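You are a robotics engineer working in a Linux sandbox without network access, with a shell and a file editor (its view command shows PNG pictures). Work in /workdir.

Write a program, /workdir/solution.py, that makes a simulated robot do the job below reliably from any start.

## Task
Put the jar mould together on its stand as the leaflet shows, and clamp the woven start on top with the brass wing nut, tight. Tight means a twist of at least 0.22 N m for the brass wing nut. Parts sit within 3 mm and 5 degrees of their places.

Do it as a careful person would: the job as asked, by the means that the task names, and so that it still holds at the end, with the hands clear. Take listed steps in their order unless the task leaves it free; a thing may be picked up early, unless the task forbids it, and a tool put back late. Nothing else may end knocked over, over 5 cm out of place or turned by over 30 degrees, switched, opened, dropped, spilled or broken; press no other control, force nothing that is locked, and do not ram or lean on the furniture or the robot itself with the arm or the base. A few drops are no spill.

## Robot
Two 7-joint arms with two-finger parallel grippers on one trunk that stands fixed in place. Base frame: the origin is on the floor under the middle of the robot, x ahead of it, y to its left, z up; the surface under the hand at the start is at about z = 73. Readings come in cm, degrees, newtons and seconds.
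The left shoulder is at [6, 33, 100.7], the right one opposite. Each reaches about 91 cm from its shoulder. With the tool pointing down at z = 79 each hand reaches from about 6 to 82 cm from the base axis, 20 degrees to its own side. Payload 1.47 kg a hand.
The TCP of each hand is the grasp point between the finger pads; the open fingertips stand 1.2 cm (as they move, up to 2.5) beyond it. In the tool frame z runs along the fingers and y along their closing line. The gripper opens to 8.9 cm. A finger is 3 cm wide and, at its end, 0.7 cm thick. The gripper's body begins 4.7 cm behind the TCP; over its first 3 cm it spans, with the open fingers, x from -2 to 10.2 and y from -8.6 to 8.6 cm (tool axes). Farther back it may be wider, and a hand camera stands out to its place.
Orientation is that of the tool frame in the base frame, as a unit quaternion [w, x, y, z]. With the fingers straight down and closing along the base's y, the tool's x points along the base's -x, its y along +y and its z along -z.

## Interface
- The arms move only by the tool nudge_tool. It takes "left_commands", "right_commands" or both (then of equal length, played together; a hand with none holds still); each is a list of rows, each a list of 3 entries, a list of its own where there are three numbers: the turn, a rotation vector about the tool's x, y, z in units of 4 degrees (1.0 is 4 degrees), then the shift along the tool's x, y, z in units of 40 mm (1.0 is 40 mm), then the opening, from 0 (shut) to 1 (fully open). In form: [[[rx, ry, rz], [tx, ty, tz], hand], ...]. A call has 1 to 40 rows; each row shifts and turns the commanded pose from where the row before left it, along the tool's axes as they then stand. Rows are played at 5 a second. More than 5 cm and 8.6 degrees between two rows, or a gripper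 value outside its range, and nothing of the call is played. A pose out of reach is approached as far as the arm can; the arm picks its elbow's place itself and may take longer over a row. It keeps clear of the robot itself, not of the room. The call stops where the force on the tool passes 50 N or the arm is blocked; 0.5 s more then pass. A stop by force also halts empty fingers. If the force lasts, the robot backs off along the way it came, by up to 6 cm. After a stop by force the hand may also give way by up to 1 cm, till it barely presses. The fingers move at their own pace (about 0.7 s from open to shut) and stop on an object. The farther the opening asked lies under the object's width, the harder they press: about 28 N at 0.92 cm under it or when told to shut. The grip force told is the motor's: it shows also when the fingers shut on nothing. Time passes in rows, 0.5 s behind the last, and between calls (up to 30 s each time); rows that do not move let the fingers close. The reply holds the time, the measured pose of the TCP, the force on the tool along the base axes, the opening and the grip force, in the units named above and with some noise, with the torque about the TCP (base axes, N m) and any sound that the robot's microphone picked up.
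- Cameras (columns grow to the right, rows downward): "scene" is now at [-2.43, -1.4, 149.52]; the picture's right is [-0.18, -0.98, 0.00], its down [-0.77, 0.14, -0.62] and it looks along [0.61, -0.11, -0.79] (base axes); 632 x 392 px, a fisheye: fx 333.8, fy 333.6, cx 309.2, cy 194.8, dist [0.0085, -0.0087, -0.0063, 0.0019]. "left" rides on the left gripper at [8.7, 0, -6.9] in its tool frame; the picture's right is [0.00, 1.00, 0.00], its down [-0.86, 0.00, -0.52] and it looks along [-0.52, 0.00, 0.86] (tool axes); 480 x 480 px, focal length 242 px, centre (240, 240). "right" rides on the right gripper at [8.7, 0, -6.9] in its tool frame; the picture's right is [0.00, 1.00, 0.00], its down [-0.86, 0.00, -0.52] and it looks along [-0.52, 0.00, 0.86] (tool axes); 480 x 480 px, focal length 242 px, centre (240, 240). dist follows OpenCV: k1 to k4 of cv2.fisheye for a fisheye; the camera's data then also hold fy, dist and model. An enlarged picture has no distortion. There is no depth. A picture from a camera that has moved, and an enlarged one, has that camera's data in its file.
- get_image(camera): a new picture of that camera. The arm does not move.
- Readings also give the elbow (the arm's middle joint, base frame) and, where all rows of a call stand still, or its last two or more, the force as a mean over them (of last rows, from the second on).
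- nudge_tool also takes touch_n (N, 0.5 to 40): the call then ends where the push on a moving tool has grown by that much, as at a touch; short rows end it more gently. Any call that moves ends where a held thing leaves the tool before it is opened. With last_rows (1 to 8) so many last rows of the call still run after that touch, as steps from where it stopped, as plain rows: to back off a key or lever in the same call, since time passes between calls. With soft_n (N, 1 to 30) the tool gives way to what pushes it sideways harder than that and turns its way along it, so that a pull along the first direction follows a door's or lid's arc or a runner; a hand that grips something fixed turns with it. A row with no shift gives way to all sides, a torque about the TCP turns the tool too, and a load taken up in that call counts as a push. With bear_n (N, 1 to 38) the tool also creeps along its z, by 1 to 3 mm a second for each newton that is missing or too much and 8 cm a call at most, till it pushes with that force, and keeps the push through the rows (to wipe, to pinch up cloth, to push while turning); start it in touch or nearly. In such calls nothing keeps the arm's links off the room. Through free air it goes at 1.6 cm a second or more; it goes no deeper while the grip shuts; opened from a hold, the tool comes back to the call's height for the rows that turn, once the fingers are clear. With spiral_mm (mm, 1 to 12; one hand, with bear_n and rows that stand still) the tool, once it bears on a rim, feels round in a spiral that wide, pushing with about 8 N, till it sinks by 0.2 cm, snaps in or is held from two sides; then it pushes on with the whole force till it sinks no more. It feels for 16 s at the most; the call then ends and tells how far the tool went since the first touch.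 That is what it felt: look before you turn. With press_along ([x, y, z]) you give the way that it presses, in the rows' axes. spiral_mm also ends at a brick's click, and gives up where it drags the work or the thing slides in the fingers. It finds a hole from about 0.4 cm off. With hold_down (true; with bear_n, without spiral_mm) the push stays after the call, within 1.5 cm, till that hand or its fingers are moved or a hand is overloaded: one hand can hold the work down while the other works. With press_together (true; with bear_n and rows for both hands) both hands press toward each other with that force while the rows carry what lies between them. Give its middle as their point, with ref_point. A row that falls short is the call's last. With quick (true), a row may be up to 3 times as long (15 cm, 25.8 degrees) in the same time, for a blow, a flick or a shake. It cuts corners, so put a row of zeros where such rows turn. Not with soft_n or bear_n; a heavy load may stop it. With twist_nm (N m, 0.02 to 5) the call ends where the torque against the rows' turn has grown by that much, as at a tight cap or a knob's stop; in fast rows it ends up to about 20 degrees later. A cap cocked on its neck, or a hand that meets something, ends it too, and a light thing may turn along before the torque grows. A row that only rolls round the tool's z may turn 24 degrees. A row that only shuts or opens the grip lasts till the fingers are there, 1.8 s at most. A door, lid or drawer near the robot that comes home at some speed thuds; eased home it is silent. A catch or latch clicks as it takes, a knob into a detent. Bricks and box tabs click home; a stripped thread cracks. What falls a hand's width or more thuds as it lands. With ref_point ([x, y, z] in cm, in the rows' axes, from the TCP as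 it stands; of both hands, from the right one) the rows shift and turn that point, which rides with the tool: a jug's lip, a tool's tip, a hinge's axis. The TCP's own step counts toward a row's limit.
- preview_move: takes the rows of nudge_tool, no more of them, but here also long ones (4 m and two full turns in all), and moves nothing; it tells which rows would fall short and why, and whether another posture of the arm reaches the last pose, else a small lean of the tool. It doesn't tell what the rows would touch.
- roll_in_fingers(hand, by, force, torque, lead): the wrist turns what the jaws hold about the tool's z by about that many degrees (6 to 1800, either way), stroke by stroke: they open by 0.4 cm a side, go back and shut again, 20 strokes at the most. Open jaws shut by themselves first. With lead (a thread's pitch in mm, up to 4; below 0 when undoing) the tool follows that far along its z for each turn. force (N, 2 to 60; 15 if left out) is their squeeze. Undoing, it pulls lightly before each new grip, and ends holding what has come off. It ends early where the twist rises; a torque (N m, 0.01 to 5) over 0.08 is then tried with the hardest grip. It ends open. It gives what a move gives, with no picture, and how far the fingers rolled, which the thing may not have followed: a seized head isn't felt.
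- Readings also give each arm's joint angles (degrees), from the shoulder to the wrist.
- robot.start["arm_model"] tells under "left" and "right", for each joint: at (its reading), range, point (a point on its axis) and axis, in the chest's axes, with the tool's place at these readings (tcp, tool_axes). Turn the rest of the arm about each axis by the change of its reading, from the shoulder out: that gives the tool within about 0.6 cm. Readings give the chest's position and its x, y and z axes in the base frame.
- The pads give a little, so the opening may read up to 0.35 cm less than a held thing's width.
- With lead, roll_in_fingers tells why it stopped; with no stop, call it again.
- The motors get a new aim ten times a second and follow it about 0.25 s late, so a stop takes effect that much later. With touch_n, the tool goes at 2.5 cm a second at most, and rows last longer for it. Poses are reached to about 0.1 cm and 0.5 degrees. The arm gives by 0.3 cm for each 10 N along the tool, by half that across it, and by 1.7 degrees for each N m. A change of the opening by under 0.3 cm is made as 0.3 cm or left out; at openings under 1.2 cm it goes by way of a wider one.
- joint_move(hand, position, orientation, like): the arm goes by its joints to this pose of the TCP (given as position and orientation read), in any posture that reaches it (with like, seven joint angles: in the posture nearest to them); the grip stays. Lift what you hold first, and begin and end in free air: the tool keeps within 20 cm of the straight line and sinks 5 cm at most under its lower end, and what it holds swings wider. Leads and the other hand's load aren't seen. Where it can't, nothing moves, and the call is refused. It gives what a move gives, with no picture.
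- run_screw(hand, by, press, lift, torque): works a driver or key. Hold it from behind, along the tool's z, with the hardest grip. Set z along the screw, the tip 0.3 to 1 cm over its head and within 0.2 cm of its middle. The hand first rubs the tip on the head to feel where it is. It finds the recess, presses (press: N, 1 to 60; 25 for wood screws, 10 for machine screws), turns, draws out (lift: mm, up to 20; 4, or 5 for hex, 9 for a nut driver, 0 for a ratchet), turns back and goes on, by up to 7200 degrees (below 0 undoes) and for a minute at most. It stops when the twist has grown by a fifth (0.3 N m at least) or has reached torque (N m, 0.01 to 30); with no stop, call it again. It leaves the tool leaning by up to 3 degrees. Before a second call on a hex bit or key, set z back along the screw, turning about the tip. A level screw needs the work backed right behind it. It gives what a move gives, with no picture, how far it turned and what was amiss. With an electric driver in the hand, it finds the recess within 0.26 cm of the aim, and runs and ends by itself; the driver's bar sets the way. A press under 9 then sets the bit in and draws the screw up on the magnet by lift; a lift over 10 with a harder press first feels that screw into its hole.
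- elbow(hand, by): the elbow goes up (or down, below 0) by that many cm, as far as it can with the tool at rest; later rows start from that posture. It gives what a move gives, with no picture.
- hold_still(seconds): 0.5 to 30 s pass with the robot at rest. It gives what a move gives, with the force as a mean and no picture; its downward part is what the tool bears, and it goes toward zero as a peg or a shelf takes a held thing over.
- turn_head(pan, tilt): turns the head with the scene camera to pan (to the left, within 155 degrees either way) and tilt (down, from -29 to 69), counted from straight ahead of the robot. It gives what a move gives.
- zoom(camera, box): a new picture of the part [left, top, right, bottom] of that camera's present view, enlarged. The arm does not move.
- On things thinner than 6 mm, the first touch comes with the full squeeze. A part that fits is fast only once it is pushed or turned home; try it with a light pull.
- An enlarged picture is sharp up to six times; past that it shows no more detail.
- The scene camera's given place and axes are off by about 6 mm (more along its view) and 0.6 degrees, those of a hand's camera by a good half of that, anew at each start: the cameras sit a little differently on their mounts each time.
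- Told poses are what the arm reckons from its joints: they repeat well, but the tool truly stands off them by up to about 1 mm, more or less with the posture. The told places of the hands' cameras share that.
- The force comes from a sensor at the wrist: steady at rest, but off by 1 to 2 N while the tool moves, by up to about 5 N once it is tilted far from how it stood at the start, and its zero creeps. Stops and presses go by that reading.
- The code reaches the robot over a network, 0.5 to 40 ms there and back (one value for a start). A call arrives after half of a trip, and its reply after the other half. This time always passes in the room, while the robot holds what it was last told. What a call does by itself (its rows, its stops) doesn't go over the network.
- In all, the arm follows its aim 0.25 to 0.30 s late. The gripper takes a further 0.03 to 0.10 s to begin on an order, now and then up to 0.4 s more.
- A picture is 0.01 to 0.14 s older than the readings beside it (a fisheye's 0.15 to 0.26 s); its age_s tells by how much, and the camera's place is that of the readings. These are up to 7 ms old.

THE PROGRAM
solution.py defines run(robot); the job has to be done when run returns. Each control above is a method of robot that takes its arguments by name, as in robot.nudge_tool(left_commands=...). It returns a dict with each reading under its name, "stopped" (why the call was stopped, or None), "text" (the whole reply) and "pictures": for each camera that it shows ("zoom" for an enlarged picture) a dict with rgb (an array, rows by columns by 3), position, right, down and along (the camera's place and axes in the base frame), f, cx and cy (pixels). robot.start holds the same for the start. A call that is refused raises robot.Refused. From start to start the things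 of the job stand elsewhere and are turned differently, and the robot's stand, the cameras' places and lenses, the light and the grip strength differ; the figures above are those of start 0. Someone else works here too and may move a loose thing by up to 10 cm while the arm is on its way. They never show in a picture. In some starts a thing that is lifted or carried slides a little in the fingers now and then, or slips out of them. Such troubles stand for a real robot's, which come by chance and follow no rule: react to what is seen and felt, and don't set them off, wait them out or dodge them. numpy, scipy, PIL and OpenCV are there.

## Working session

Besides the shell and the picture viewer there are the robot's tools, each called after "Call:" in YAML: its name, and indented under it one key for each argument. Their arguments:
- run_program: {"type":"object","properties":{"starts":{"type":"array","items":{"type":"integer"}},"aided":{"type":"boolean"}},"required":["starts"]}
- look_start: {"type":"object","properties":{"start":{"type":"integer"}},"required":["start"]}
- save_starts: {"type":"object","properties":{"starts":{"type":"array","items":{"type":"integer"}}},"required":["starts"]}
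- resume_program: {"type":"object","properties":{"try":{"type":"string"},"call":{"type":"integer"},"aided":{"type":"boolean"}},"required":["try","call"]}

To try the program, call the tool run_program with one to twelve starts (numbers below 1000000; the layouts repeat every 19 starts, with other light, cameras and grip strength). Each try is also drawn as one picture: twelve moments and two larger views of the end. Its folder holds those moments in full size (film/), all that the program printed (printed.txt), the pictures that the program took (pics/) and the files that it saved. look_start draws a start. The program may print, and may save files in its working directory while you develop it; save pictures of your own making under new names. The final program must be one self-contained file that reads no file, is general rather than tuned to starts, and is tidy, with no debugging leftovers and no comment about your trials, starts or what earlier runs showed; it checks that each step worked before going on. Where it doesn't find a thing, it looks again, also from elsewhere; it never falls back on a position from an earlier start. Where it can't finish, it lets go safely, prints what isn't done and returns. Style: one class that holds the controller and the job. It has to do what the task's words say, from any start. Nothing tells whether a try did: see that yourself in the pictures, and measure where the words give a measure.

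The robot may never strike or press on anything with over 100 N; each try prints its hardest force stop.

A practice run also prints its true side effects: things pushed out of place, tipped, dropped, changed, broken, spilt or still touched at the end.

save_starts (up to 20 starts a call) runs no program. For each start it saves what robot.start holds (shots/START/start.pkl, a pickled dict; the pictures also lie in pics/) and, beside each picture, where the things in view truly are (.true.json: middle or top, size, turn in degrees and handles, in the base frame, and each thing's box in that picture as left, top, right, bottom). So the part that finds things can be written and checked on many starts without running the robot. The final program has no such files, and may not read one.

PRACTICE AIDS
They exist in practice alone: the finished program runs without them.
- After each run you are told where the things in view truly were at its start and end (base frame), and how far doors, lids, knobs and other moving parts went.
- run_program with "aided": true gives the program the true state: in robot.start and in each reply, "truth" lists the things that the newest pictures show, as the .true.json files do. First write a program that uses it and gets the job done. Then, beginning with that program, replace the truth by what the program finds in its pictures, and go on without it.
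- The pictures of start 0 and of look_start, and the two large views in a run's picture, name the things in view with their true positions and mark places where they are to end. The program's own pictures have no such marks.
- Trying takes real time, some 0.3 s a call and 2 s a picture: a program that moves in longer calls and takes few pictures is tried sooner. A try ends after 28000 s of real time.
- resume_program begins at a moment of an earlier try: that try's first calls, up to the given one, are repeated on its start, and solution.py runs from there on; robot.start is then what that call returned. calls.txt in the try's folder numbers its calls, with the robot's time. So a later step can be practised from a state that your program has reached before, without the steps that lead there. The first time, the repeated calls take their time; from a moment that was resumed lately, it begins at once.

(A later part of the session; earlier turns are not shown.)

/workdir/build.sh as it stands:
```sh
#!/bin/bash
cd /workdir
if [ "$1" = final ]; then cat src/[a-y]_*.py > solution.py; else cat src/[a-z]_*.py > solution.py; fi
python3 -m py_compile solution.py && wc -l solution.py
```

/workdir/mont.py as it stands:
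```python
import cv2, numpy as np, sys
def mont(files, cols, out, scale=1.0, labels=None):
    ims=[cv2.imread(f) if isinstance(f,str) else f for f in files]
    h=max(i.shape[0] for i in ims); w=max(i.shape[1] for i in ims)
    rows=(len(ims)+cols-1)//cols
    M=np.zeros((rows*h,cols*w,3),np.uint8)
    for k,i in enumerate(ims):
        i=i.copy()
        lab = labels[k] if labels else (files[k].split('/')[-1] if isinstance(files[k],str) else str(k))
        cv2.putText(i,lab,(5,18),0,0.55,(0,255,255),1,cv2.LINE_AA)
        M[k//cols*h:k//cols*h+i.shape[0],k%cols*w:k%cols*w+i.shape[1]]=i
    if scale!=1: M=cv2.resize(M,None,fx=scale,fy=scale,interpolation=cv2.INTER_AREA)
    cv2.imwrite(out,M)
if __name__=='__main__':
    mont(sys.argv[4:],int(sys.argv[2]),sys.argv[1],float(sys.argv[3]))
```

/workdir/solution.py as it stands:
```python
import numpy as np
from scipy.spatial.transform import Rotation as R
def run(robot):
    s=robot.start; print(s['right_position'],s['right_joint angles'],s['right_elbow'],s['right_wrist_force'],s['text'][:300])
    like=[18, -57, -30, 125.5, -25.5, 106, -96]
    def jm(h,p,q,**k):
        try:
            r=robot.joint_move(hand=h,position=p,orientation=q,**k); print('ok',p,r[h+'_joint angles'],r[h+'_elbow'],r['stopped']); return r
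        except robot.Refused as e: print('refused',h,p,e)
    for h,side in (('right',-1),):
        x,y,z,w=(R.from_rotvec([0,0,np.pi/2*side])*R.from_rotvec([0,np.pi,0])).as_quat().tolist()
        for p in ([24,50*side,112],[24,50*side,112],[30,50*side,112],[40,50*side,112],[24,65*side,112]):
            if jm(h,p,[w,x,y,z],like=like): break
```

```bash
cd /workdir; sed -n 471,940p src/d_job.py
```

```text
        return (norm(off) < 0.45
                and all(angle_between(part.pose[:3, i], seat.pose[:3, i]) < 4.5 for i in axes))

    def is_seated(self, part):
        return any(self.sits(part, seat) for seat in self.seats if seat.kind is part.kind)

    def open_seats(self):
        return [seat for seat in self.seats
                if not any(self.sits(part, seat) for part in self.all_of(seat.kind))]

    def free_spots(self, radius, maps):
        """A few bare places on the table, in front of the stand if it may be."""
        places, bare = bare_table(self.tiles, self.table)
        near = norm(places - centre_of(self.stand), axis=-1) < KIT_RADIUS - 8
        empty = (bare & near & (room(maps, 1, places) > -1)).astype(np.uint8)
        room_around = cv2.distanceTransform(empty, cv2.DIST_L2, 5)
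        spots = places[room_around >= min(radius + 3, room_around.max())]
        wishes = apply(self.stand.pose, [(-14, -15, 0), (-14, 0, 0), (-14, 15, 0)])
        return spots[np.unique(norm(spots - wishes[:, None], axis=2).argmin(1))]

    def nut_rests(self):
        """Upright on the mould or on a rack; on its side, with the lower wing over a rack's edge."""
        edges = [pose((3.2 * x, 4.7 * y, 0), (90 - 90 * x) * Z) for x in (-1, 1) for y in (-1, 1)]
        edges += [pose(13.5 * y * Y, 90 * y * Z) for y in (-1, 1)]
        on_rack = [edge @ pose((-1.7, 0, 0.94), 21 * Y) @ pose(turn=a * X) @ pose(-Z)
                   for edge in edges for a in (-90, 90)]
        on_rack += [pose(y * Y, a * Z) for y in (-4.7, 4.7) for a in range(0, 180, 30)]
        return ([rack.pose @ T for rack in self.all_of(RACK) for T in on_rack]
                + [self.stand.pose @ pose(2.15 * heading(a) + 12.05 * Z, (a + 90) * Z)
                   for a in range(0, 360, 30)])

    def rests(self, part, maps):
        """Poses in which a part can be set down on the way, by place and twin."""
        kind, spots = part.kind, self.free_spots(part.kind.radius, maps)
        places = spots if kind.symmetry > 1 else [
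            hole for hole in self.holes if (room(maps, 0, hole + ring(4.5, 0.5)) > 0).all()]
        poses = [pose(place, a * Z) for place in places for a in range(0, 360 // kind.symmetry, 30)]
        if kind is NUT:
            poses += self.nut_rests()
        else:
            up = part.pose[2, :3]
            ups = [*kind.lying] + [up] * all(angle_between(up, other) > 15 for other in (Z, *kind.lying))
            poses += [moved(T, spot - apply(T, kind.centre) * (1, 1, 0))
                      for spot in spots for T in resting_poses(kind, ups, 30)]
        return np.array([twins(kind, T)[::1 + kind.symmetry // 12] for T in poses])

    def moves(self, part, seat):
        """The moves that take a part to its seat or to a rest on the way there, the best first."""
        kind, grips, maps = part.kind, self.grips[part.kind.name], self.maps(part)
        starts, goals = twins(kind, part.pose), twins(kind, seat.pose)
        if kind is NUT:
            goals = twins(DISC, seat.pose)
        own, picks, puts, found = {}, {}, {}, []

        def offer(hand, ends, poses, manner):
            costs = own[hand] + picks[hand].min(1) + ends.min(1)
            found.extend((costs[i], hand, i, poses[ends[i].argmin()], manner)
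                         for i in best_of_groups(grips, costs))

        for hand in HANDS:
            own[hand] = grips.cost + sum(
                (grips.group == group) + 1.0 * (abs(grips.group - group) < 200)
                for failed, by, group in self.failures if failed is kind and by == hand)
            picks[hand] = grip_costs(maps, hand, grips, starts, PLAIN)
            puts[hand] = grip_costs(maps, hand, grips, goals, kind)
            if kind is NUT:
                roll = coordinates(hand, goals @ grips.tool[:, None])[..., 5]
                puts[hand][~grips.plain[:, None] | (roll > -100)] = np.inf
            offer(hand, puts[hand], goals, kind)
        rests = self.rests(part, maps)
        if min((f[0] for f in found), default=np.inf) > EXTRA_MOVE + 2:
            stays = {hand: grip_costs(maps, hand, grips, rests.reshape(-1, 4, 4), PLAIN)
                     .reshape(-1, *rests.shape[:2]) for hand in HANDS}
            places = apply(rests[:, 0], kind.centre)
            extra = EXTRA_MOVE + sum(norm(places - centre_of(end), axis=1) for end in (part, seat)) / 40
            onward = np.full(len(rests), np.inf)
            for hand in HANDS * 2:
                stay = stays[hand].min(2)
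                ends = own[hand] + np.minimum(puts[hand].min(1), (stay + onward).min(1))
                onward = np.minimum(onward, extra + (ends[:, None] + stay).min(0))
            for hand in HANDS:
                offer(hand, (stays[hand] + onward[:, None]).reshape(len(grips.cost), -1),
                      rests.reshape(-1, 4, 4), PLAIN)
        return [Record(cost=cost, hand=hand, start=starts[picks[hand][i].argmin()], goal=goal,
                       manner=manner, grip=Record(**{key: row[i] for key, row in vars(grips).items()}))
                for cost, hand, i, goal, manner in sorted(found, key=lambda f: f[0])]

    def slides(self, part, maps):
        """Pushes that a part is free to follow, each with a point on its line and the pose it leads to.

        A long part may also be pushed near one end, which turns it.
        """
        centre, cloud = centre_of(part), apply(part.pose, part.kind.cloud)
        least = min(room(maps, 0, cloud).min(), 0) - 0.3
        for way in ring(1, 0, range(0, 360, 20)):
            across = np.cross(Z, way)
            for lever in (0, -1, 1) if np.ptp(cloud @ across) > 9 else (0,):
                for length in range(1, 13):
                    shift = length * way * (1 - 0.45 * abs(lever))
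                    end = moved(turned(part.pose, -7 * lever * length * Z, centre), shift)
                    if (room(maps, 0, apply(end, part.kind.cloud)).min() < least
                            or not self.on_table(centre + shift + 8 * way)):
                        break
                    if length % 3 == 0:
                        yield Record(through=centre + 3.5 * lever * across, shift=length * way, end=end)

    def on_table(self, point):
        return inside(self.area, np.append(point[:2], self.table))

    def fingertip_places(self, part, slide, maps):
        """Where the fingertips can start a push, on the part or behind it, and their idle way."""
        way, cloud = unit(slide.shift), apply(part.pose, part.kind.cloud) - slide.through
        cloud = cloud[abs(cloud @ np.cross(Z, way)) < 1.5]
        top = slide.through + cloud[abs(cloud @ way) < 1.5, 2].max(initial=0) * Z
        yield top, 0 * way
        for idle in (1, 3):
            behind = slide.through + way * ((cloud @ way).min() - idle - 0.6)
            behind[2] -= room(maps, 0, behind)
            if behind[2] < top[2] - 0.3 and self.on_table(behind - 2 * way):
                yield behind, idle * way

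    def drags(self, part):
        """Ways to slide a part with the shut fingertips to where it can be gripped; the best first."""
        maps, everything, grips = self.maps(part), self.maps(), self.grips[part.kind.name]
        slides, fingers, found = list(self.slides(part, maps)), finger_points(0, 0), []
        ends = np.reshape([slide.end for slide in slides], (-1, 4, 4))
        gains = np.min([(grip_costs(maps, hand, grips, ends, PLAIN) + grips.cost[:, None]).min(0)
                        for hand in HANDS], axis=0).clip(0, 12)
        spots = self.free_spots(part.kind.radius, maps)
        gains += 0.3 * norm(apply(ends, part.kind.centre)[:, None] - spots, axis=2).min(1)
        leans = [0 * Z, *(lean for tilt in (20, 40) for lean in ring(tilt, 0, range(0, 360, 45)))]
        turns = np.array([pose(turn=lean) @ pose(turn=roll * Z) @ pose(turn=180 * Y)
                          for lean in leans for roll in range(0, 360, 45)])
        for i in gains.argsort()[:30]:
            for tip, idle in self.fingertip_places(part, slides[i], maps):
                tools = moved(turns, tip + 0.6 * Z - apply(turns, tip_reach(0) * Z))
                cost = gains[i] + 5 * (not idle.any()) + 3 * sum(norm(tip - t) < 2 for t in self.pushed_at)
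                for hand in HANDS:
                    costs = np.where(is_free(everything, 0, hand, tools, fingers), cost, np.inf)
                    for share in np.linspace(0, 1, 4):
                        T = moved(tools, share * (slides[i].shift + idle))
                        costs += np.where(is_free(maps, 0, hand, T, fingers), strain(hand, T) / 4, np.inf)
                    if np.isfinite(costs).any():
                        found.append(Record(cost=costs.min(), hand=hand, shift=slides[i].shift + idle,
                                            tip=tip, end=ends[i], tool=moved(tools[costs.argmin()], 1.5 * Z)))
        return sorted(found, key=lambda drag: drag.cost)

    # ------------------------------------------------------------ handling

    def grasp(self, hand, part, grip, width, aim):
        self.set_gap(hand, aim)
        if self.state[hand + '_grip_force'] < 10:
            self.set_gap(hand, aim - 0.35)
        if not -0.25 < self.gap(hand) - width < 0.3 or self.state[hand + '_grip_force'] < 8:
            raise RuntimeError(f'the fingers did not get the {part.kind.name}')
        self.held = Record(hand=hand, part=part, grip=grip, gap=self.gap(hand), origin=part.pose,
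                           at=inv(self.tool(hand)) @ part.pose)

    def pick(self, hand, part, grip):
        """Takes a part and lifts it clear."""
        back = pose(-(grip.depth + STAND_OFF) * Z)
        self.set_gap(hand, grip.gap)
        self.travel(hand, part.pose @ grip.tool @ back)
        if self.refit(part, [self.look_at(hand, part)], (0.5, 0.5, 0.03), (0.5, 0.5, 4)) < GOOD_FIT:
            self.things = self.others(part)
            raise RuntimeError(f'the {part.kind.name} is not where it was')
        grasp = part.pose @ grip.tool
        self.settle(hand, grasp @ back)
        if self.feel(hand, (grasp - self.tool(hand))[:3, 3], 4):
            if norm((grasp - self.tool(hand))[:3, 3]) > 0.4:
                raise RuntimeError(f'the fingers met something on their way to the {part.kind.name}')
            self.feel(hand, 0.2 * Z, 10)
        self.grasp(hand, part, grip, grip.width, grip.width - grip.squeeze)
        self.held.at[1, 3] = inv(grip.tool)[1, 3]
        if self.feel(hand, lift_from(self.maps(part), part) * Z, 12):
            raise RuntimeError(f'the {part.kind.name} does not come free')
        self.check_hold()

    def check_hold(self):
        """Looks how the part sits in the fingers now: it may have slid, or swung between the pads."""
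        hand, part, before = self.held.hand, self.held.part, self.held.part.pose
        tool = self.tool(hand)
        best = self.refit(part, [self.look_at(hand, part)], (0.4, 0.03, 0.4), (1, 5, 1), tool), part.pose
        if best[0] < SURE_FIT:
            view, pads = self.look_at(hand, part, 0.6 * part.kind.radius), apply(tool, 1.2 * Z)
            guesses = [(moved(before, -drop * Z), 0.05 + drop / 15) for drop in (0, 0.6, 1.2)]
            if best[0] < GOOD_FIT:
                swung = [turned(before, angle * tool[:3, 1], pads) for angle in range(-84, 85, 6)]
                guesses += [(T, 0.2) for _, T in match(part.kind, swung, view, self.others(part), 0.7)[:3]]
            for part.pose, doubt in guesses:
                goodness = self.refit(part, [view], (0.4, 0.1, 0.4), (3, 5, 3), tool) - doubt
                best = max(best, (goodness, part.pose), key=lambda entry: entry[0])
        goodness, part.pose = best
        self.held.at = inv(tool) @ part.pose
        if goodness < FAIR_FIT:
            raise RuntimeError(f'the {part.kind.name} is not as it was in the fingers')

    def seeming_offset(self, hand, point):
        """How far off a point on the stand looks from where the hand is, by the stand and the mould."""
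        view = self.hand_view(hand, point + np.vstack([ring(3.5, 0), 1.5 * Z]), 0.5)
        told = eye_of(view)
        seated = [part for part in self.all_of(WIDE, NARROW, CORE, HOOP) if self.is_seated(part)]
        beliefs = [belief(part, (0.1, 0.1, 0.03), 0.5) for part in seated]
        fit([belief(self.stand, 0.001, 0.001), *beliefs], [view], self.things,
            (0.025, 0.012, 0.006, 0.006), wobble=0.1)
        for prior in beliefs:
            prior.thing.pose = prior.pose
        return apply(told @ inv(eye_of(view)), point) - point

    def put(self, goal, manner):
        """Carries the part to a pose and lowers it by touch, feeling round if it stops too high."""
        hand, part, held = self.held.hand, self.held.part, self.held
        stations = [moved(goal, offset_from(goal, offset)) for offset in manner.way]
        self.travel(hand, stations[0] @ inv(held.at))
        self.check_hold()
        if manner is not PLAIN:
            landmark = goal[:3, 3] + (13 * Z if manner is CORE else 0)
            offset = self.seeming_offset(hand, landmark)
            goal, *stations = (moved(T, offset) for T in (goal, *stations))
        for station in stations[:-1]:
            self.settle(hand, station @ inv(held.at))
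        maps = self.maps(part)
        sideways = unit(np.cross(Z, centre_of(part) - (self.tool(hand) @ HAND_CAMERA)[:3, 3]))
        for ahead, aside in FEELING_ROUND:
            shift = ahead * np.cross(sideways, Z) + aside * sideways
            self.settle(hand, moved(stations[-1], shift) @ inv(held.at))
            heights = np.arange(0, manner.slack + 0.05, 0.1)
            tools = np.array([moved(goal, z * Z) @ inv(held.at) for z in heights])
            blocked = ~is_free(maps, 0, hand, tools, finger_points(held.grip.gap, held.grip.width))
            lowest = max(heights[blocked & (heights > 0.15)], default=-0.4)
            self.feel(hand, (goal[2, 3] + lowest - part.pose[2, 3]) * Z, 3.5, 0.3)
            if manner.spiral < (part.pose - goal)[2, 3] < manner.caught + 0.8:
                self.rest(hand, spiral_mm=5, **self.bearing_down(hand, 4))
            if (part.pose - goal)[2, 3] < manner.caught or 'it sank' in (self.state['stopped'] or ''):
                return
            self.feel(hand, (stations[-1] - part.pose)[2, 3] * Z, 12)
            self.check_hold()
        raise RuntimeError(f'the {part.kind.name} does not go into its place')

    def release(self):
        """Opens the fingers and draws them back."""
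        held, self.held = self.held, None
        self.set_gap(held.hand, held.grip.gap)
        self.feel(held.hand, -(held.grip.depth + STAND_OFF) * self.tool(held.hand)[:3, 2], 8)

    def drag(self, part):
        """Draws a part that no grip can reach towards the open table."""
        for drag in self.drags(part)[:10]:
            hand = drag.hand
            self.make_room_for(hand)
            if self.in_reach(hand, [drag.tool, moved(drag.tool, drag.shift - 2 * Z)]):
                break
        else:
            raise RuntimeError(f'no hand can get at the {part.kind.name}')
        self.pushed_at.append(drag.tip)
        self.set_gap(hand, 0)
        self.travel(hand, drag.tool)
        if not self.feel(hand, -3.2 * Z, 2.5, 0.3):
            raise RuntimeError(f'the fingertips touch nothing at the {part.kind.name}')
        self.follow(hand, [moved(self.tool(hand), drag.shift)], 0.6, 4, touch_n=15,
                    **self.bearing_down(hand, 3))
        self.feel(hand, 6 * Z, 10)
        part.pose = drag.end
        self.inspect(part)

    def set_aside(self):
        """Puts what is held back where it came from or, failing that, down on the open table."""
        hand, part = self.held.hand, self.held.part
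        self.feel(hand, lift_from(self.maps(part), part) * Z, 12)
        try:
            self.put(self.held.origin, PLAIN)
        except RuntimeError:
            if not self.held:
                return
            self.put_anywhere()
        self.release()
        self.inspect(part)

    def put_anywhere(self):
        """Lowers what is held until it touches, over a bare place if the hand can get to one."""
        hand, part, maps = self.held.hand, self.held.part, self.maps(self.held.part)
        spots = self.free_spots(part.kind.radius, maps) + (part.kind.radius + 2) * Z
        tools = np.array([moved(turned(self.tool(hand), angle * Z, centre_of(part)), spot - centre_of(part))
                          for spot in spots for angle in range(0, 360, 30)])
        costs = strain(hand, tools) + distance(coordinates(hand, tools),
                                               coordinates(hand, self.tool(hand))) / 20
        costs[~is_free(maps, 1, hand, tools, finger_points(FULL_GAP, 0))] = np.inf
        for tool in tools[costs.argsort()[:5]]:
            try:
                self.travel(hand, tool)
                break
            except RuntimeError:
                if not self.held:
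                    raise
        self.feel(hand, (self.table - self.tool(hand)[2, 3]) * Z, 3)

    def can_make(self, move, part):
        """Whether there is a way for a move, and the arm can follow it."""
        maps, grip = self.maps(part), move.grip
        gate = moved(move.goal, offset_from(move.goal, move.manner.way[0]))
        lifted = moved(move.start, lift_from(maps, part) * Z)
        route = find_route(maps, move.hand, lifted @ grip.tool, gate @ grip.tool, grip.width,
                           apply(inv(grip.tool), part.kind.cloud))
        if route is None:
            return False
        self.make_room_for(move.hand)
        return self.in_reach(move.hand, [move.start @ grip.tool, *route[::4], move.goal @ grip.tool])

    def bring(self, part, seat):
        """Takes a part to its seat, or one move nearer to it."""
        move = next((move for move in self.moves(part, seat)[:25] if self.can_make(move, part)), None)
        if not move:
            return self.drag(part)
        self.failures.append((part.kind, move.hand, move.grip.group))
        part.pose = move.start
        self.pick(move.hand, part, move.grip)
        self.put(move.goal, move.manner)
        if move.manner is NUT:
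            self.turn_nut(move.hand, ref_point=self.held.at[:3, 3].tolist())
        self.release()
        if move.manner is not NUT:
            part.pose = move.goal
        spread = (0.3, 2) if move.manner is PLAIN else ((0.1, 0.1, 0.3), 0.7)
        goodness = self.refit(part, [self.look_at(move.hand, part)], *spread)
        if goodness >= (SURE_FIT if move.manner is PLAIN else GOOD_FIT):
            self.failures.pop()
        elif not self.inspect(part):
            raise RuntimeError(f'the {part.kind.name} is not where it was put')
        if self.sits(part, seat) and move.manner is not NUT:
            part.pose = move.goal

    # ------------------------------------------------------------ the wing nut

    def roll(self, hand, angle, step, **options):
        """Rolls the tool about its own axis; a positive angle tightens a nut."""
        count = int(np.ceil(abs(angle) / step))
        row = [[0, 0, angle / count / 4], [0, 0, 0], self.gaps[hand] / FULL_GAP]
        return self.play(hand, [row] * count, **options)

    def turn_nut(self, hand, **options):
        """Turns the held nut as far as the wrist can, under a light push; tells whether it bound."""
        angle = 120 - coordinates(hand, self.tool(hand))[5]
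        return self.roll(hand, angle, 10, bear_n=3, twist_nm=0.1, **options)

    def twist(self, hand):
        self.rest(hand)
        return self.state[hand + '_wrist_torque'][2]

    def pull_tight(self, hand, zero):
        """Turns the nut on by small steps while it resists; tells whether it has come tight."""
        for step in range(18):
            self.roll(hand, 2, 1)
            twist = self.twist(hand) - zero
            if twist > TIGHT:
                return True
            if twist < 0.015 * (step - 4):
                break
        return False

    def wing_grasp(self, hand, nut, centre):
        """The upright tool pose on the nut's wings from which the wrist can make half a turn."""
        along = unit(nut.pose[:3, 0] * (1, 1, 0))
        at = np.append(centre[:2], nut.pose[2, 3] + 1.35 + tip_reach(0.4))
        tools = np.array([frame(x, np.cross(-Z, x), -Z, at) for x in (along, -along)])
        return tools[abs(coordinates(hand, tools)[:, 5] + 60).argmin()]

    def tighten(self):
        """Runs the nut down in half turns and tightens it by the wrist's torque reading."""
        nut, = self.all_of(NUT)
        centre = self.stand.pose[:3, 3]
        hand = min(HANDS, key=lambda hand: strain(hand, self.wing_grasp(hand, nut, centre))
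                   + 0.01 * norm(self.tool(hand)[:3, 3] - centre))
        self.make_room_for(hand)
        self.set_gap(hand, 5.9)
        self.travel(hand, moved(self.wing_grasp(hand, nut, centre), 2.5 * Z))
        if self.refit(nut, [self.look_at(hand, nut)], 0.2, (0.3, 0.3, 15)) < FAIR_FIT:
            self.things = self.others(nut)
            raise RuntimeError('the wing nut is not on the rod')
        centre, top = nut.pose[:3, 3], nut.pose[2, 3]
        grip = Record(gap=2.5, depth=1.0)
        for stroke in range(24):
            self.settle(hand, self.wing_grasp(hand, nut, centre))
            zero = self.twist(hand)
            self.grasp(hand, nut, grip, 0.4, 0)
            if self.turn_nut(hand):
                self.tight = self.pull_tight(hand, zero)
            if self.tight:
                self.release()
                self.refit(nut, [self.look_at(hand, nut)], 0.3, (0.3, 0.3, 5))
                return
            if stroke > 5 and top - nut.pose[2, 3] < 0.03 * stroke:
                self.release()
                raise RuntimeError('the wing nut does not take the thread')
            self.held = None
            self.set_gap(hand, 5.9)
            self.roll(hand, -180, 20)
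        raise RuntimeError('the wing nut does not come tight')

    # ------------------------------------------------------------ the whole

    def assemble(self):
        """Seats the parts in the leaflet's order; of like parts, one that has fallen goes first."""
        for _ in range(30):
            seats = self.open_seats()
            if not seats:
                return
            seat = seats[0]
            loose = [part for part in self.all_of(seat.kind) if not self.is_seated(part)]
            self.bring(min(loose or [self.locate(seat.kind)],
                           key=lambda part: norm(centre_of(part) - centre_of(seat))
                           + 50 * (part.pose[2, 2] > 0.9)), seat)
            if seat.kind is HOOP:
                self.check_mould()
        raise RuntimeError('the parts do not stay in their places')

    def back_off(self):
        """Sets down what is held and raises the hands."""
        if self.held:
            with suppress(RuntimeError):
                self.set_aside()
        for hand in HANDS:
            tool = self.tool(hand)
            if tool[2, 3] < self.table + 22:
                self.set_gap(hand, max(self.gaps[hand], self.gap(hand) + 1))
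                self.feel(hand, -3 * tool[:3, 2], 8)
                self.feel(hand, (self.table + 22 - self.tool(hand)[2, 3]) * Z, 8)

    def attempt(self):
        """Looks how things stand and does what is left of the job."""
        if self.seats:
            self.take_stock()
        else:
            self.survey()
            self.find_kit()
            self.calibrate()
            self.lay_out_seats()
        if not self.tight:
            self.check_mould()
            self.find_missing()
            self.assemble()
            self.tighten()
            self.take_stock()

    def do_job(self):
        troubles = []
        while len(troubles) < MOST_TROUBLES and (len(troubles) < 8 or len(set(troubles[-8:])) > 1):
            try:
                self.attempt()
                break
            except RuntimeError as trouble:
                troubles.append(str(trouble))
                print(f'Trouble: {trouble}.')
                with suppress(RuntimeError):
                    self.back_off()
        for hand in HANDS:
            with suppress(RuntimeError):
                self.park(hand)
        left = [f'{seat.kind.name} not seen in its place' for seat in self.open_seats()]
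        left += ['wing nut not tight'] * (not self.tight) + ['nothing put together'] * (not self.seats)
        print('Not done: ' + ', '.join(left) if left else 'The mould is together and the wing nut is tight.')


def run(robot):
    MouldBuilder(robot).do_job()
```

```bash
cd /workdir; cat src/b_vision.py; cat sub.py t6.py
```

```text
# ---------------------------------------------------------------- pictures

# Brightness and two differences of colour; the colours count more, so that shadows count less.
CHANNELS = np.array([[.33, .33, .33], [1, -1, 0], [0, .7, -.7]], np.float32)


def make_view(picture, camera, mount, error, fingers):
    """A picture made ready for matching. error is the camera's correction in its mount's axes."""
    rgb = picture['rgb'].astype(np.float32)
    logs = np.log(cv2.GaussianBlur(rgb, (0, 0), 1.5) + 6)
    tint = logs[..., :2] - logs[..., 1:]
    green = (tint[..., 0] < -0.08) & (tint[..., 1] > -0.05)
    table = np.median(tint[green], axis=0) if green.mean() > 0.01 else np.array([-0.25, 0.12])
    return Record(image=cv2.GaussianBlur(np.sqrt(rgb) @ CHANNELS.T, (0, 0), 0.8), tint=tint - table,
                  told=camera_pose(picture), f=picture['f'], size=np.array(rgb.shape[1::-1]),
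                  middle=np.array([picture['cx'], picture['cy']]), camera=camera, mount=mount,
                  error=error, nudge=np.zeros(6), fingers=fingers, likeness={})


def camera_pose(picture):
    return frame(*(np.array(picture[key], float) for key in ('right', 'down', 'along', 'position')))


def eye_of(view):
    error = view.error + view.nudge
    return view.mount @ pose(error[:3], error[3:]) @ inv(view.mount) @ view.told


def project(view, points):
    local = apply(inv(eye_of(view)), points)
    return view.middle + view.f * local[..., :2] / np.maximum(local[..., 2:], 0.5)


def ray_point(view, pixels, z):
    """Where the rays through pixels are at the height z."""
    eye = eye_of(view)
    rays = (pixels - view.middle) / view.f @ eye[:3, :2].T + eye[:3, 2]
    return eye[:3, 3] + rays * (z - eye[2, 3]) / np.minimum(rays[..., 2:], -0.05)


def pixels_per_cm(view, point):
    return view.f / max(apply(inv(eye_of(view)), point)[2], 1)


def in_picture(view, pixels):
    return ((pixels > 3) & (pixels < view.size - 4)).all(-1)


def most_central(views, point):
    return min(views, key=lambda view: norm(project(view, point) / view.size - 0.5))


def sample(image, pixels):
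    return cv2.remap(image, pixels.astype(np.float32), None, cv2.INTER_LINEAR,
                     borderMode=cv2.BORDER_REPLICATE)


def likeness(kind, view, point):
    """How like a kind each pixel looks, from 0 to 1: by its colour or, if it has none, its stripes."""
    if kind.name not in view.likeness:
        if kind.colour is None:
            window = np.ones((int(0.8 * pixels_per_cm(view, point)) | 1,) * 2)
            light, dark = (cv2.morphologyEx(view.image[..., 0], operation, window)
                           for operation in (cv2.MORPH_CLOSE, cv2.MORPH_OPEN))
            amount = (7.5 - 10 * dark / (light + 1)).clip(0, 1)
        else:
            off = (view.tint - view.tint.clip(*np.transpose(kind.colour))) / 0.05
            amount = np.exp(-0.5 * dot(off, off))
        view.likeness[kind.name] = amount.astype(np.float32)
    return view.likeness[kind.name]


def shows_table(view, points):
    """At which points a view shows the bare table."""
    pixels = project(view, points)
    return in_picture(view, pixels) & (abs(sample(view.tint, pixels)).max(-1) < 0.12)


def in_sight(thing, points, eye, others):
    """Which of these points of a thing none of the others hides from the eye."""
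    seen = np.ones(len(points), bool)
    line = centre_of(thing) - eye
    for other in others:
        aside = centre_of(other) - eye
        aside -= line * np.clip(aside @ line / (line @ line), 0, 1)
        if other is not thing and norm(aside) < other.kind.radius + thing.kind.radius:
            local = apply(inv(other.pose), np.vstack([eye, points]))
            for body in other.kind.bodies:
                seen &= ~hides(body, local[1:], local[0], other.kind.radius / 60)
    return seen


def facing(kind, points, eye):
    """Which of these points the thing itself does not hide, all in its own frame."""
    return ~np.any([hides(body, points, eye, 0.02) for body in kind.bodies], axis=0)


def outline(thing, view, others, count):
    """About so many points on the edges that a thing shows in a view."""
    kind, eye = thing.kind, eye_of(view)[:3, 3]
    local = apply(inv(thing.pose), eye)
    sight = local - kind.ends[:, 0]
    one, other = dot(kind.one, sight) > 0, dot(kind.other, sight) > 0
    rims, creases = kind.ends[one != other], kind.ends[one & other & (dot(kind.one, kind.other) < .8)]
    ends = np.vstack([creases, rims, kind.lines])
    along = ends[:, 1] - ends[:, 0]
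    total = np.cumsum(norm(along, axis=1))
    marks = (np.arange(count) + 0.5) * total[-1] / count
    which = np.searchsorted(total, marks)
    points = ends[which, 1] - unit(along[which]) * (total[which] - marks)[:, None]
    shown = facing(kind, points, local)
    points, which = apply(thing.pose, points[shown]), which[shown]
    planes = unit(np.cross(along[which] @ thing.pose[:3, :3].T, points - eye))
    pixels, beside = project(view, np.array([points, points + 0.01 * planes]))
    ahead = unit(project(view, points + 0.01 * along[which] @ thing.pose[:3, :3].T) - pixels)
    normals = ahead[:, ::-1] * (1, -1)
    seen = in_picture(view, pixels) & in_sight(thing, points, eye, others + view.fingers)
    return Record(points=points[seen], pixels=pixels[seen], normals=normals[seen],
                  planes=(planes * 0.01 / (dot(beside - pixels, normals)[:, None] + 1e-9))[seen],
                  weights=np.where(which[seen] < len(creases), 0.4, 1.0), share=seen.sum() / max(len(seen), 1))


def skin_pixels(thing, view, others):
    """Pixels on the surface that a thing shows in a view."""
    kind, eye = thing.kind, eye_of(view)[:3, 3]
    points = kind.skin[::len(kind.skin) // 120 + 1]
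    points = apply(thing.pose, points[facing(kind, points, apply(inv(thing.pose), eye))])
    pixels = project(view, points)
    return pixels[in_picture(view, pixels) & in_sight(thing, points, eye, others + view.fingers)]


def edge_offsets(view, edges, reach):
    """How many pixels across each edge point the picture has an edge, and where it has one."""
    steps = np.arange(-reach - 1.5, reach + 1.6, 0.5)
    across = edges.pixels[:, None] + steps[:, None] * edges.normals[:, None]
    tangents = edges.normals[:, None, ::-1] * (1, -1)
    profiles = sum(sample(view.image, across + side * tangents) for side in (-1.5, 0, 1.5)) / 3
    slopes = norm(profiles[:, 2:] - profiles[:, :-2], axis=2)
    before, here, after, steps = slopes[:, :-2], slopes[:, 1:-1], slopes[:, 2:], steps[2:-2]
    peaks = (here >= before) & (here > after) & (here > 0.14)
    best = (peaks * np.minimum(here, 0.8) * np.exp(-(steps / reach) ** 2)).argmax(1)
    chosen = np.arange(len(best)), best
    bend = (before - 2 * here + after)[chosen] - 1e-9
    return steps[best] + 0.25 * (before - after)[chosen] / bend, peaks[chosen]


def quality(thing, view, others, trust=0.0):
    """How well a view bears out a thing's pose and, as far as that is not trusted, its colour; 0 to 1."""
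    edges, skin = outline(thing, view, others, 240), skin_pixels(thing, view, others)
    if len(edges.pixels) < 12 or len(skin) < 4:
        return 0.0
    near = max(1.2, thing.kind.radius * pixels_per_cm(view, centre_of(thing)) / 70)
    offsets, found = edge_offsets(view, edges, 2 * near)
    support = np.average(found & (abs(offsets) < near), weights=edges.weights)
    colour = sample(likeness(thing.kind, view, centre_of(thing)), skin[None]).mean()
    return np.prod(np.minimum(1, [support / thing.kind.clarity, trust + colour / thing.kind.fill,
                                  edges.share / 0.4]))


def belief(thing, shift, turn, axes=np.eye(4)):
    """That a thing is where it is thought to be, give or take so much along and about these axes."""
    spread = np.concatenate([np.broadcast_to(shift, 3), np.broadcast_to(turn, 3)])
    both = np.kron(np.eye(2), axes[:3, :3])
    return Record(thing=thing, pose=thing.pose, firmness=both @ np.diag(spread ** -2.0) @ both.T)


def fit(beliefs, views, others, shares=(0.1, 0.05, 0.025, 0.012), wobble=0.001, cameras=()):
    """Moves things onto the edges in the views, looking less far for an edge in each round.

    Each view's own camera may shift and turn by about wobble, and the named cameras' errors are
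    worked out as well.
    """
    corrections = [view.nudge for view in views]
    corrections += [next(v.error for v in views if v.camera == camera) for camera in cameras]
    spreads = [wobble] * len(views) + [0.6] * len(cameras)
    count = len(beliefs) + len(corrections)
    slots = [slice(6 * i, 6 * i + 6) for i in range(count)]
    for share in shares:
        rows, offsets, widths = [np.zeros((0, 6 * count))], [[]], [[]]
        for view in views:
            for slot, thing in zip(slots, (b.thing for b in beliefs)):
                size = thing.kind.radius * pixels_per_cm(view, centre_of(thing))
                edges = outline(thing, view, others, int(np.clip(3 * size, 60, 400)))
                if len(edges.pixels) < 6:
                    continue
                reach = np.clip(share * size, 1.5 + 25 * share, 2 + 160 * share)
                offset, found = edge_offsets(view, edges, reach)
                points, planes = edges.points[found], edges.planes[found]
                planes = planes / dot(planes, planes)[:, None]
                row = np.zeros((len(points), 6 * count))
                row[:, slot] = np.c_[planes, np.radians(np.cross(points - centre_of(thing), planes))]
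                axes, lever = view.mount[:3, :3], points - view.mount[:3, 3]
                for other, correction in zip(slots[len(beliefs):], corrections):
                    if correction is view.nudge or correction is view.error:
                        row[:, other] = -np.c_[planes @ axes, np.radians(np.cross(lever, planes)) @ axes]
                rows.append(row)
                offsets.append(offset[found])
                widths.append(np.full(len(points), reach / 3))
        rows, offsets, widths = map(np.concatenate, (rows, offsets, widths))
        firmness, drift = np.zeros((6 * count, 6 * count)), np.zeros(6 * count)
        for slot, b in zip(slots, beliefs):
            firmness[slot, slot] = b.firmness
            drift[slot] = np.r_[centre_of(b.thing) - apply(b.pose, b.thing.kind.centre),
                                turn_between(b.pose, b.thing.pose)]
        for slot, correction, spread in zip(slots[len(beliefs):], corrections, spreads):
            firmness[slot, slot], drift[slot] = np.eye(6) / spread ** 2, correction
        step = np.zeros(6 * count)
        for _ in range(5):
            weights = 0.25 / (widths ** 2 + (offsets - rows @ step) ** 2)
            step = np.linalg.solve(rows.T @ (rows * weights[:, None]) + firmness,
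                                   rows.T @ (weights * offsets) - firmness @ drift)
        for slot, thing in zip(slots, (b.thing for b in beliefs)):
            thing.pose = moved(turned(thing.pose, step[slot][3:], centre_of(thing)), step[slot][:3])
        for slot, correction in zip(slots[len(beliefs):], corrections):
            correction += step[slot]


def edge_maps(view, middle, half, scale):
    """Around a pixel, at a reduced scale: how clear an edge runs in each of eight directions."""
    steps = np.arange(-half, half + 1) / scale
    pixels = middle + np.stack(np.meshgrid(steps, steps), -1)
    image = sample(cv2.GaussianBlur(view.image, (0, 0), 0.45 / scale), pixels)
    down, right = np.gradient(image, axis=(0, 1))
    total = dot(down, down) + dot(right, right) + 0.18 ** 2
    maps = []
    for cos, sin, _ in map(heading, np.arange(8) * 22.5):
        slope = cos * right + sin * down
        clear = (dot(slope, slope) / total).astype(np.float32) ** 3
        maps.append(cv2.GaussianBlur(cv2.dilate(clear, np.ones((2, 2))), (0, 0), 1.0))
    return np.array(maps) - 0.7 * np.mean(maps, axis=0), pixels


def map_windows(maps, pixels, layers, reach):
    """For points given from the maps' middle, the maps' values at every shift within reach."""
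    windows = sliding_window_view(maps, (2 * reach + 1,) * 2, axis=(1, 2))
    u, v = np.clip(np.round(pixels + maps.shape[1] // 2 - reach), 0, windows.shape[1] - 1).astype(int).T
    return windows[layers, v, u]


def directions(normals):
    return np.round(np.degrees(np.arctan2(normals[:, 1], normals[:, 0])) / 22.5).astype(int) % 8


def match(kind, poses, view, others, within):
    """Slides each pose sideways, within so many cm, to where it suits a view best; best first."""
    centre = np.mean([apply(T, kind.centre) for T in poses], axis=0)
    middle, per_cm = project(view, centre), pixels_per_cm(view, centre)
    scale = min(1.0, 36 / (kind.radius * per_cm))
    reach = int(within * per_cm * scale) + 1
    maps, pixels = edge_maps(view, middle, reach + int(1.5 * kind.radius * per_cm * scale), scale)
    colour = sample(likeness(kind, view, centre), pixels)[None]
    matches = []
    for T in poses:
        thing = Record(kind=kind, pose=T)
        edges, skin = outline(thing, view, others, 110), skin_pixels(thing, view, others)
        if len(edges.pixels) < 10 or len(skin) < 4:
            continue
        scores = map_windows(maps, (edges.pixels - middle) * scale, directions(edges.normals), reach)
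        scores = np.tensordot(edges.weights, scores, 1) / (edges.weights.sum() + 8)
        scores += 2 * kind.fill ** 2 * map_windows(colour, (skin - middle) * scale, 0, reach).mean(0)
        shift = (np.array(np.unravel_index(scores.argmax(), scores.shape))[::-1] - reach) / scale
        old = centre_of(thing)
        new = ray_point(view, project(view, old) + shift, old[2])
        matches.append((scores.max(), moved(T, new - old)))
    return sorted(matches, key=lambda m: -m[0])


def line_up(view, things):
    """Turns a view's camera until the things' edges fall on the picture's, all at once."""
    edges = [outline(thing, view, things, 120) for thing in things]
    pixels, normals = (np.vstack([getattr(e, key) for e in edges]) for key in ('pixels', 'normals'))
    scale, reach = min(1, 240 / view.f), 24
    maps, _ = edge_maps(view, view.size / 2, reach + int(view.size.max() * scale / 2), scale)
    scores = map_windows(maps, (pixels - view.size / 2) * scale, directions(normals), reach).sum(0)
    down, right = (np.array(np.unravel_index(scores.argmax(), scores.shape)) - reach) / scale
    view.nudge[3:] += np.degrees([down / view.f, -right / view.f, 0])


def coloured_spots(kind, view, others, area, count):
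    """The pixels over an area around which a view shows most of a kind's colour, unexplained."""
    table = area.corners[:, 2].mean()
    middle = ray_point(view, view.size / 2, table + 2)
    amount = likeness(kind, view, middle).copy()
    for other in [other for other in others if looks_alike(kind, other.kind)] + view.fingers:
        for body in other.kind.bodies:
            pixels = project(view, apply(other.pose, body.corners)).clip(-3000, 3000)
            hull = cv2.convexHull(pixels.round().astype(np.int32))
            cv2.polylines(cv2.fillConvexPoly(amount, hull, 0), [hull], True, 0, 7)
    amount = cv2.resize(amount, None, fx=.25, fy=.25, interpolation=cv2.INTER_AREA)
    pixels = 4 * np.stack(np.indices(amount.shape)[::-1], -1) + 1.5
    amount *= inside(area, ray_point(view, pixels, table))
    size = kind.radius * pixels_per_cm(view, middle)
    amount, spots = cv2.GaussianBlur(amount, (0, 0), size / 7), []
    for _ in range(count):
        _, most, _, (column, row) = cv2.minMaxLoc(amount)
        if most < 0.03:
            break
        spots.append(pixels[row, column])
        cv2.circle(amount, (column, row), int(size / 4) + 1, 0, -1)
    return spots


def looks_alike(kind, other):
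    return (other is LEAFLET or other.colour is kind.colour
            or {kind.colour, other.colour} == {WOOD, REDWOOD})


def bare_table(views, table):
    """A grid of places on the table, and which of them the views show bare."""
    places = np.moveaxis(np.mgrid[10:110, -90:90, table:table + 0.5][..., 0], 0, -1)
    bare = np.any([shows_table(view, places) for view in views], axis=0).astype(np.uint8)
    _, patches = cv2.connectedComponents(cv2.morphologyEx(bare, cv2.MORPH_OPEN, np.ones((3, 3))))
    return places, patches == np.bincount(patches[bare > 0], minlength=2)[1:].argmax() + 1


def clashes(thing, others):
    """Whether a thing would be in the same place as one of the others."""
    centre, kind = centre_of(thing), thing.kind
    sunk = np.zeros(len(kind.cloud), bool)
    for other in others:
        if other.kind.colour is kind.colour and norm(centre_of(other) - centre) < 1.2:
            return True
        if norm(centre_of(other) - centre) < other.kind.radius + kind.radius:
            points = apply(inv(other.pose) @ thing.pose, kind.cloud)
            sunk |= np.any([inside(body, points, 0.7) for body in other.kind.bodies], axis=0)
    return sunk.mean() > 0.15


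def sightings(kind, view, others, places, poses, within, tries=4):
    """Fits of a kind near these places (on what it would rest), each with its quality; best first."""
    matches = []
    for place in places:
        around = [moved(T, place - apply(T, kind.centre) * (1, 1, 0)) for T in poses]
        matches += match(kind, around, view, others, within)[:tries]
    found = []
    for _, T in sorted(matches, key=lambda m: -m[0])[:3 * tries]:
        thing = Record(kind=kind, pose=T)
        fit([belief(thing, (2, 2, 0.6), (4, 4, 10))], [view], others)
        if not clashes(thing, others):
            found.append((quality(thing, view, others), thing.pose))
    return sorted(found, key=lambda f: -f[0])


def landing(view, pixel, maps, height):
    """Where the ray through a pixel first comes within a height of whatever stands there."""
    ray = np.linspace(ray_point(view, pixel, maps.min() + 22), ray_point(view, pixel, maps.min()), 200)
    return ray[np.argmax(room(maps, 0, ray) < height)]


def in_depth(kind, T, view, other_view, others):
    """Slides a pose along one view's line of sight to where it suits another view."""
    centre = apply(T, kind.centre)
    ray = unit(centre - eye_of(view)[:3, 3])
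    for _, slid in match(kind, [T], other_view, others, 5):
        point = apply(slid, kind.centre)
        other_ray = unit(point - eye_of(other_view)[:3, 3])
        across = ray - other_ray * (ray @ other_ray)
        return moved(T, ray * ((point - centre) @ across) / (across @ across + 0.01))
    return T


def tipped(kind, T):
    """The pose tipped about its middle in many directions, by less and by more."""
    turns = unit(patch((-1, -1, -1), (1, 1, 1), 3))
    return [turned(T, angle * turn, apply(T, kind.centre)) for angle in (11, 24) for turn in turns]
def sub(f,a,b,n=1):
    f={'a':'src/a_models.py','b':'src/b_vision.py','c':'src/c_arm.py','d':'src/d_job.py','z':'src/z_debug.py'}.get(f,f)
    s=open(f).read(); assert s.count(a)==n,(f,a,s.count(a)); open(f,'w').write(s.replace(a,b))
def between(f,a,b,new):
    f={'a':'src/a_models.py','b':'src/b_vision.py','c':'src/c_arm.py','d':'src/d_job.py','z':'src/z_debug.py'}.get(f,f)
    s=open(f).read(); assert s.count(a)==1,(f,a,s.count(a)); i=s.index(a); j=s.index(b,i+1) if b else len(s)
    open(f,'w').write(s[:i]+new+s[j:])
from lib import *
class R: start={'left_finger_gap':8.9,'right_finger_gap':8.9}
B=MouldBuilder(R)
def setup(n):
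    B.things=world(n); B.stand=B.things[0]; B.lay_out_seats(); B.holes=[s.pose[:3,3] for s in B.all_of(WIDE,NARROW)]; B.tiles=[None]
    S=B.stand.pose[:3,3]
    B.add(LEAFLET,pose((S[0]+26,S[1],73)))
    sys.modules['lib'].shows_table=lambda v,p:(p[...,0]>S[0]-26)&(abs(p[...,1]-S[1])<50)
def desc(m,part):
    g=m.grip; a=m.start@g.tool; b=m.goal@g.tool
    return f"{part.kind.name[:3]}:{m.hand[0]}{g.group}{'*' if m.manner is PLAIN else ''}={m.cost:.1f}"
if __name__=='__main__':
  for n in map(int,sys.argv[1:]) if sys.argv[1:] else range(19):
    setup(n); out=[]; t=time.time(); tr=0
    for seat in B.seats:
        for k in range(4):
            loose=[p for p in B.all_of(seat.kind) if not B.is_seated(p)]
            part=min(loose,key=lambda p:norm(centre_of(p)-centre_of(seat)))
            ms=B.moves(part,seat)
            if not ms: out.append(part.kind.name+' NONE'); part.pose=seat.pose; break
            m=ms[0]; out.append(desc(m,part)); t1=time.time()
            g=m.grip; part.pose=m.start; back=pose(-(g.depth+STAND_OFF)*Z)
            if find_route(B.maps(),m.hand,PARK[m.hand],m.start@g.tool@back,g.gap,np.zeros((0,3))) is None: out[-1]+='!in'
            gate=moved(m.goal,offset_from(m.goal,m.manner.way[0]))
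            if find_route(B.maps(part),m.hand,moved(m.start@g.tool,2.5*Z),gate@g.tool,g.width,apply(inv(g.tool),part.kind.cloud)) is None: out[-1]+='!carry'
            tr+=time.time()-t1; part.pose=m.goal
            if m.manner is not PLAIN: break
    print(n,round(time.time()-t),round(tr),' '.join(out))
```

```bash
cd /workdir; cp -r src src_042; export OMP_NUM_THREADS=1 OPENBLAS_NUM_THREADS=1; ./build.sh; (python3 t6.py 0 1 2 3 4 5 6 7 10 12 13 14 15 16 > /tmp/t6_before.txt 2>&1; cat /tmp/t6_before.txt); head -20 lib.py
```

```text
2014 solution.py
0 11 5 wid:l0=0.7 wid:l1=0.5 wid:l0=0.5 nar:r-49=1.8 nar:r-50=1.8 nar:r-50=1.8 cor:r0=0.9 hoo:l0=0.8 wov:r0=0.8 win:r0=0.2
1 11 5 wid:l100=2.7 wid:l0*=6.0 wid:l-99=2.0 wid:l2050=1.6 nar:r-49=2.1 nar:r100=2.5 nar:r50=2.1 cor:r100=1.9 hoo:r0=1.0 wov:r50=1.0 win:r0=0.8
2 9 4 wid:r0=0.6 wid:l-49=1.6 wid:l50=1.4 nar:r-49=1.8 nar:r-50=1.8 nar:r-50=1.8 cor:r0=0.9 hoo:r0=0.8 wov:r0=0.8 win:r0=0.2
3 7 3 wid:l0=0.5 wid:l1=0.6 wid:l0=0.5 nar:r-49=1.8 nar:r-50=1.8 nar:r-50=1.8 cor:l0=0.9 hoo:l0=0.8 wov:r0=0.8 win:r0=0.2
4 6 3 wid:r0=0.8 wid:r1=0.8 wid:l0=0.5 nar:r-49=1.8 nar:r-50=1.8 nar:r-50=1.8 cor:r0=0.9 hoo:r0=0.8 wov:r0=0.8 win:r0=0.2
5 7 3 wid:l0=0.5 wid:l1=0.5 wid:l0=0.5 nar:r-49=1.8 nar:r-50=1.8 nar:r-50=1.8 cor:l0=0.9 hoo:l0=0.8 wov:r0=0.8 win:r0=0.2
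6 6 3 wid:r-50=1.1 wid:l-49=1.0 wid:l0=0.5 nar:r-49=1.8 nar:r-50=1.8 nar:r-50=1.8 cor:r0=0.9 hoo:r50=1.1 wov:r0=0.8 win:r0=0.2
7 10 3 wid:r-50=1.0 wid:r-100=2.2 wid:l2100=2.3 nar:r-49=1.8 nar:r50=1.8 nar:r50=1.8 cor:r100=2.5 hoo:r50=1.1 wov:r0=0.8 win:r1775*=9.2 win:r0=0.6
10 5 2 wid:r0=0.7 wid:r1=0.5 wid:r-49=1.2 nar:r-49=1.8 nar:r-50=1.8 nar:r-50=1.8 cor:r0=0.9 hoo:r0=0.8 wov:r0=0.8 win:r0=0.2
12 10 2 wid:l0=0.9 wid:r1=0.5 wid:l0=0.5 nar:r-49=1.8 nar:r-50=1.8 nar:r-50=1.8 cor:r0=0.9 hoo:l0=0.8 wov:r0=0.8 win:r2225*=9.2 win:r0=0.6
13 5 3 wid:r-50=1.6 wid:r-150=3.4 wid:l2050=1.8 nar:r-49=1.8 nar:r50=1.8 nar:r50=1.8 cor:r0=0.9 hoo:r100=1.9 wov:r0=0.8 win:r0=0.2
14 9 3 wid:l0=0.8 wid:l1=0.6 wid:l0=0.5 nar:r-49=1.8 nar:r-50=1.8 nar:r-50=1.8 cor:r0=0.9 hoo:l0=0.8 wov:r0=0.8 win:r2225*=9.3 win:r0=0.6
15 5 2 wid:l0=0.5 wid:l1=0.5 wid:l0=0.5 nar:r-49=1.8 nar:r-50=1.8 nar:r-50=1.8 cor:l0=0.9 hoo:l0=0.8 wov:r0=0.8 win:r0=0.2
16 10 3 wid:l100=2.0 wid:l-99=2.3 wid:l2050=1.6 nar:r-49=1.8 nar:r50=1.8 nar:r-50=1.8 cor:r0=0.9 hoo:r0=0.8 wov:r0=0.8 win:r2290*=9.5 win:r0=0.6
import json,pickle,glob,time,sys,os
exec(''.join(open(f).read() for f in sorted(glob.glob('/workdir/src/[a-y]_*.py'))))
from mont import mont
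def picture(f):
    f=f[:-4] if f.endswith('.png') else f
    d=json.load(open(f+'.json')); d['rgb']=cv2.imread(f+'.png')[...,::-1]; return d
def load(f,mount=None,error=None,camera='scene'):
    p=picture(f); v=make_view(p,camera,camera_pose(p) if mount is None else mount,np.zeros(6) if error is None else error,[]); v.rgb=p['rgb']; return v
def draw(v,things,k=1,col=(255,255,0),im=None):
    im=cv2.resize(np.ascontiguousarray(v.rgb[...,::-1]),None,fx=k,fy=k,interpolation=cv2.INTER_CUBIC) if im is None else im
    for t in things:
        for u,w in outline(t,v,things,int(np.clip(9*k*t.kind.radius*pixels_per_cm(v,centre_of(t)),100,3000))).pixels: im[int(round((w+.5)*k-.5)),int(round((u+.5)*k-.5))]=col
    return im
LAY={0:(54,-12),1:(69,-7),11:(69,-7),2:(59,-17),3:(49,-12),4:(54,-17),8:(54,-17),9:(54,-17),5:(49,-2),6:(59,-12),7:(64,-22),10:(54,-22),17:(54,-22),12:(49,-17),13:(64,-17),14:(59,-7),15:(49,-7),16:(64,-12),18:(54,-12)}
def world(n):
    S=np.array([*LAY[n%19],0.]); tr=json.load(open(f'/workdir/shots/{n%19}/pics/000_scene.true.json'))['things']
    g=lambda k:[t for t in tr if k in t['name']][0]
    W=[Record(kind=STAND,pose=pose(S+76.45*Z))]
    for k,s in ((WIDE,1),(NARROW,-1)):
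        W+=[Record(kind=k,pose=pose(S+(5,s*y,75),180*Z)) for y in (17,26.5,36)]+[Record(kind=RACK,pose=pose(S+(5.4,s*26.5,75)))]
```

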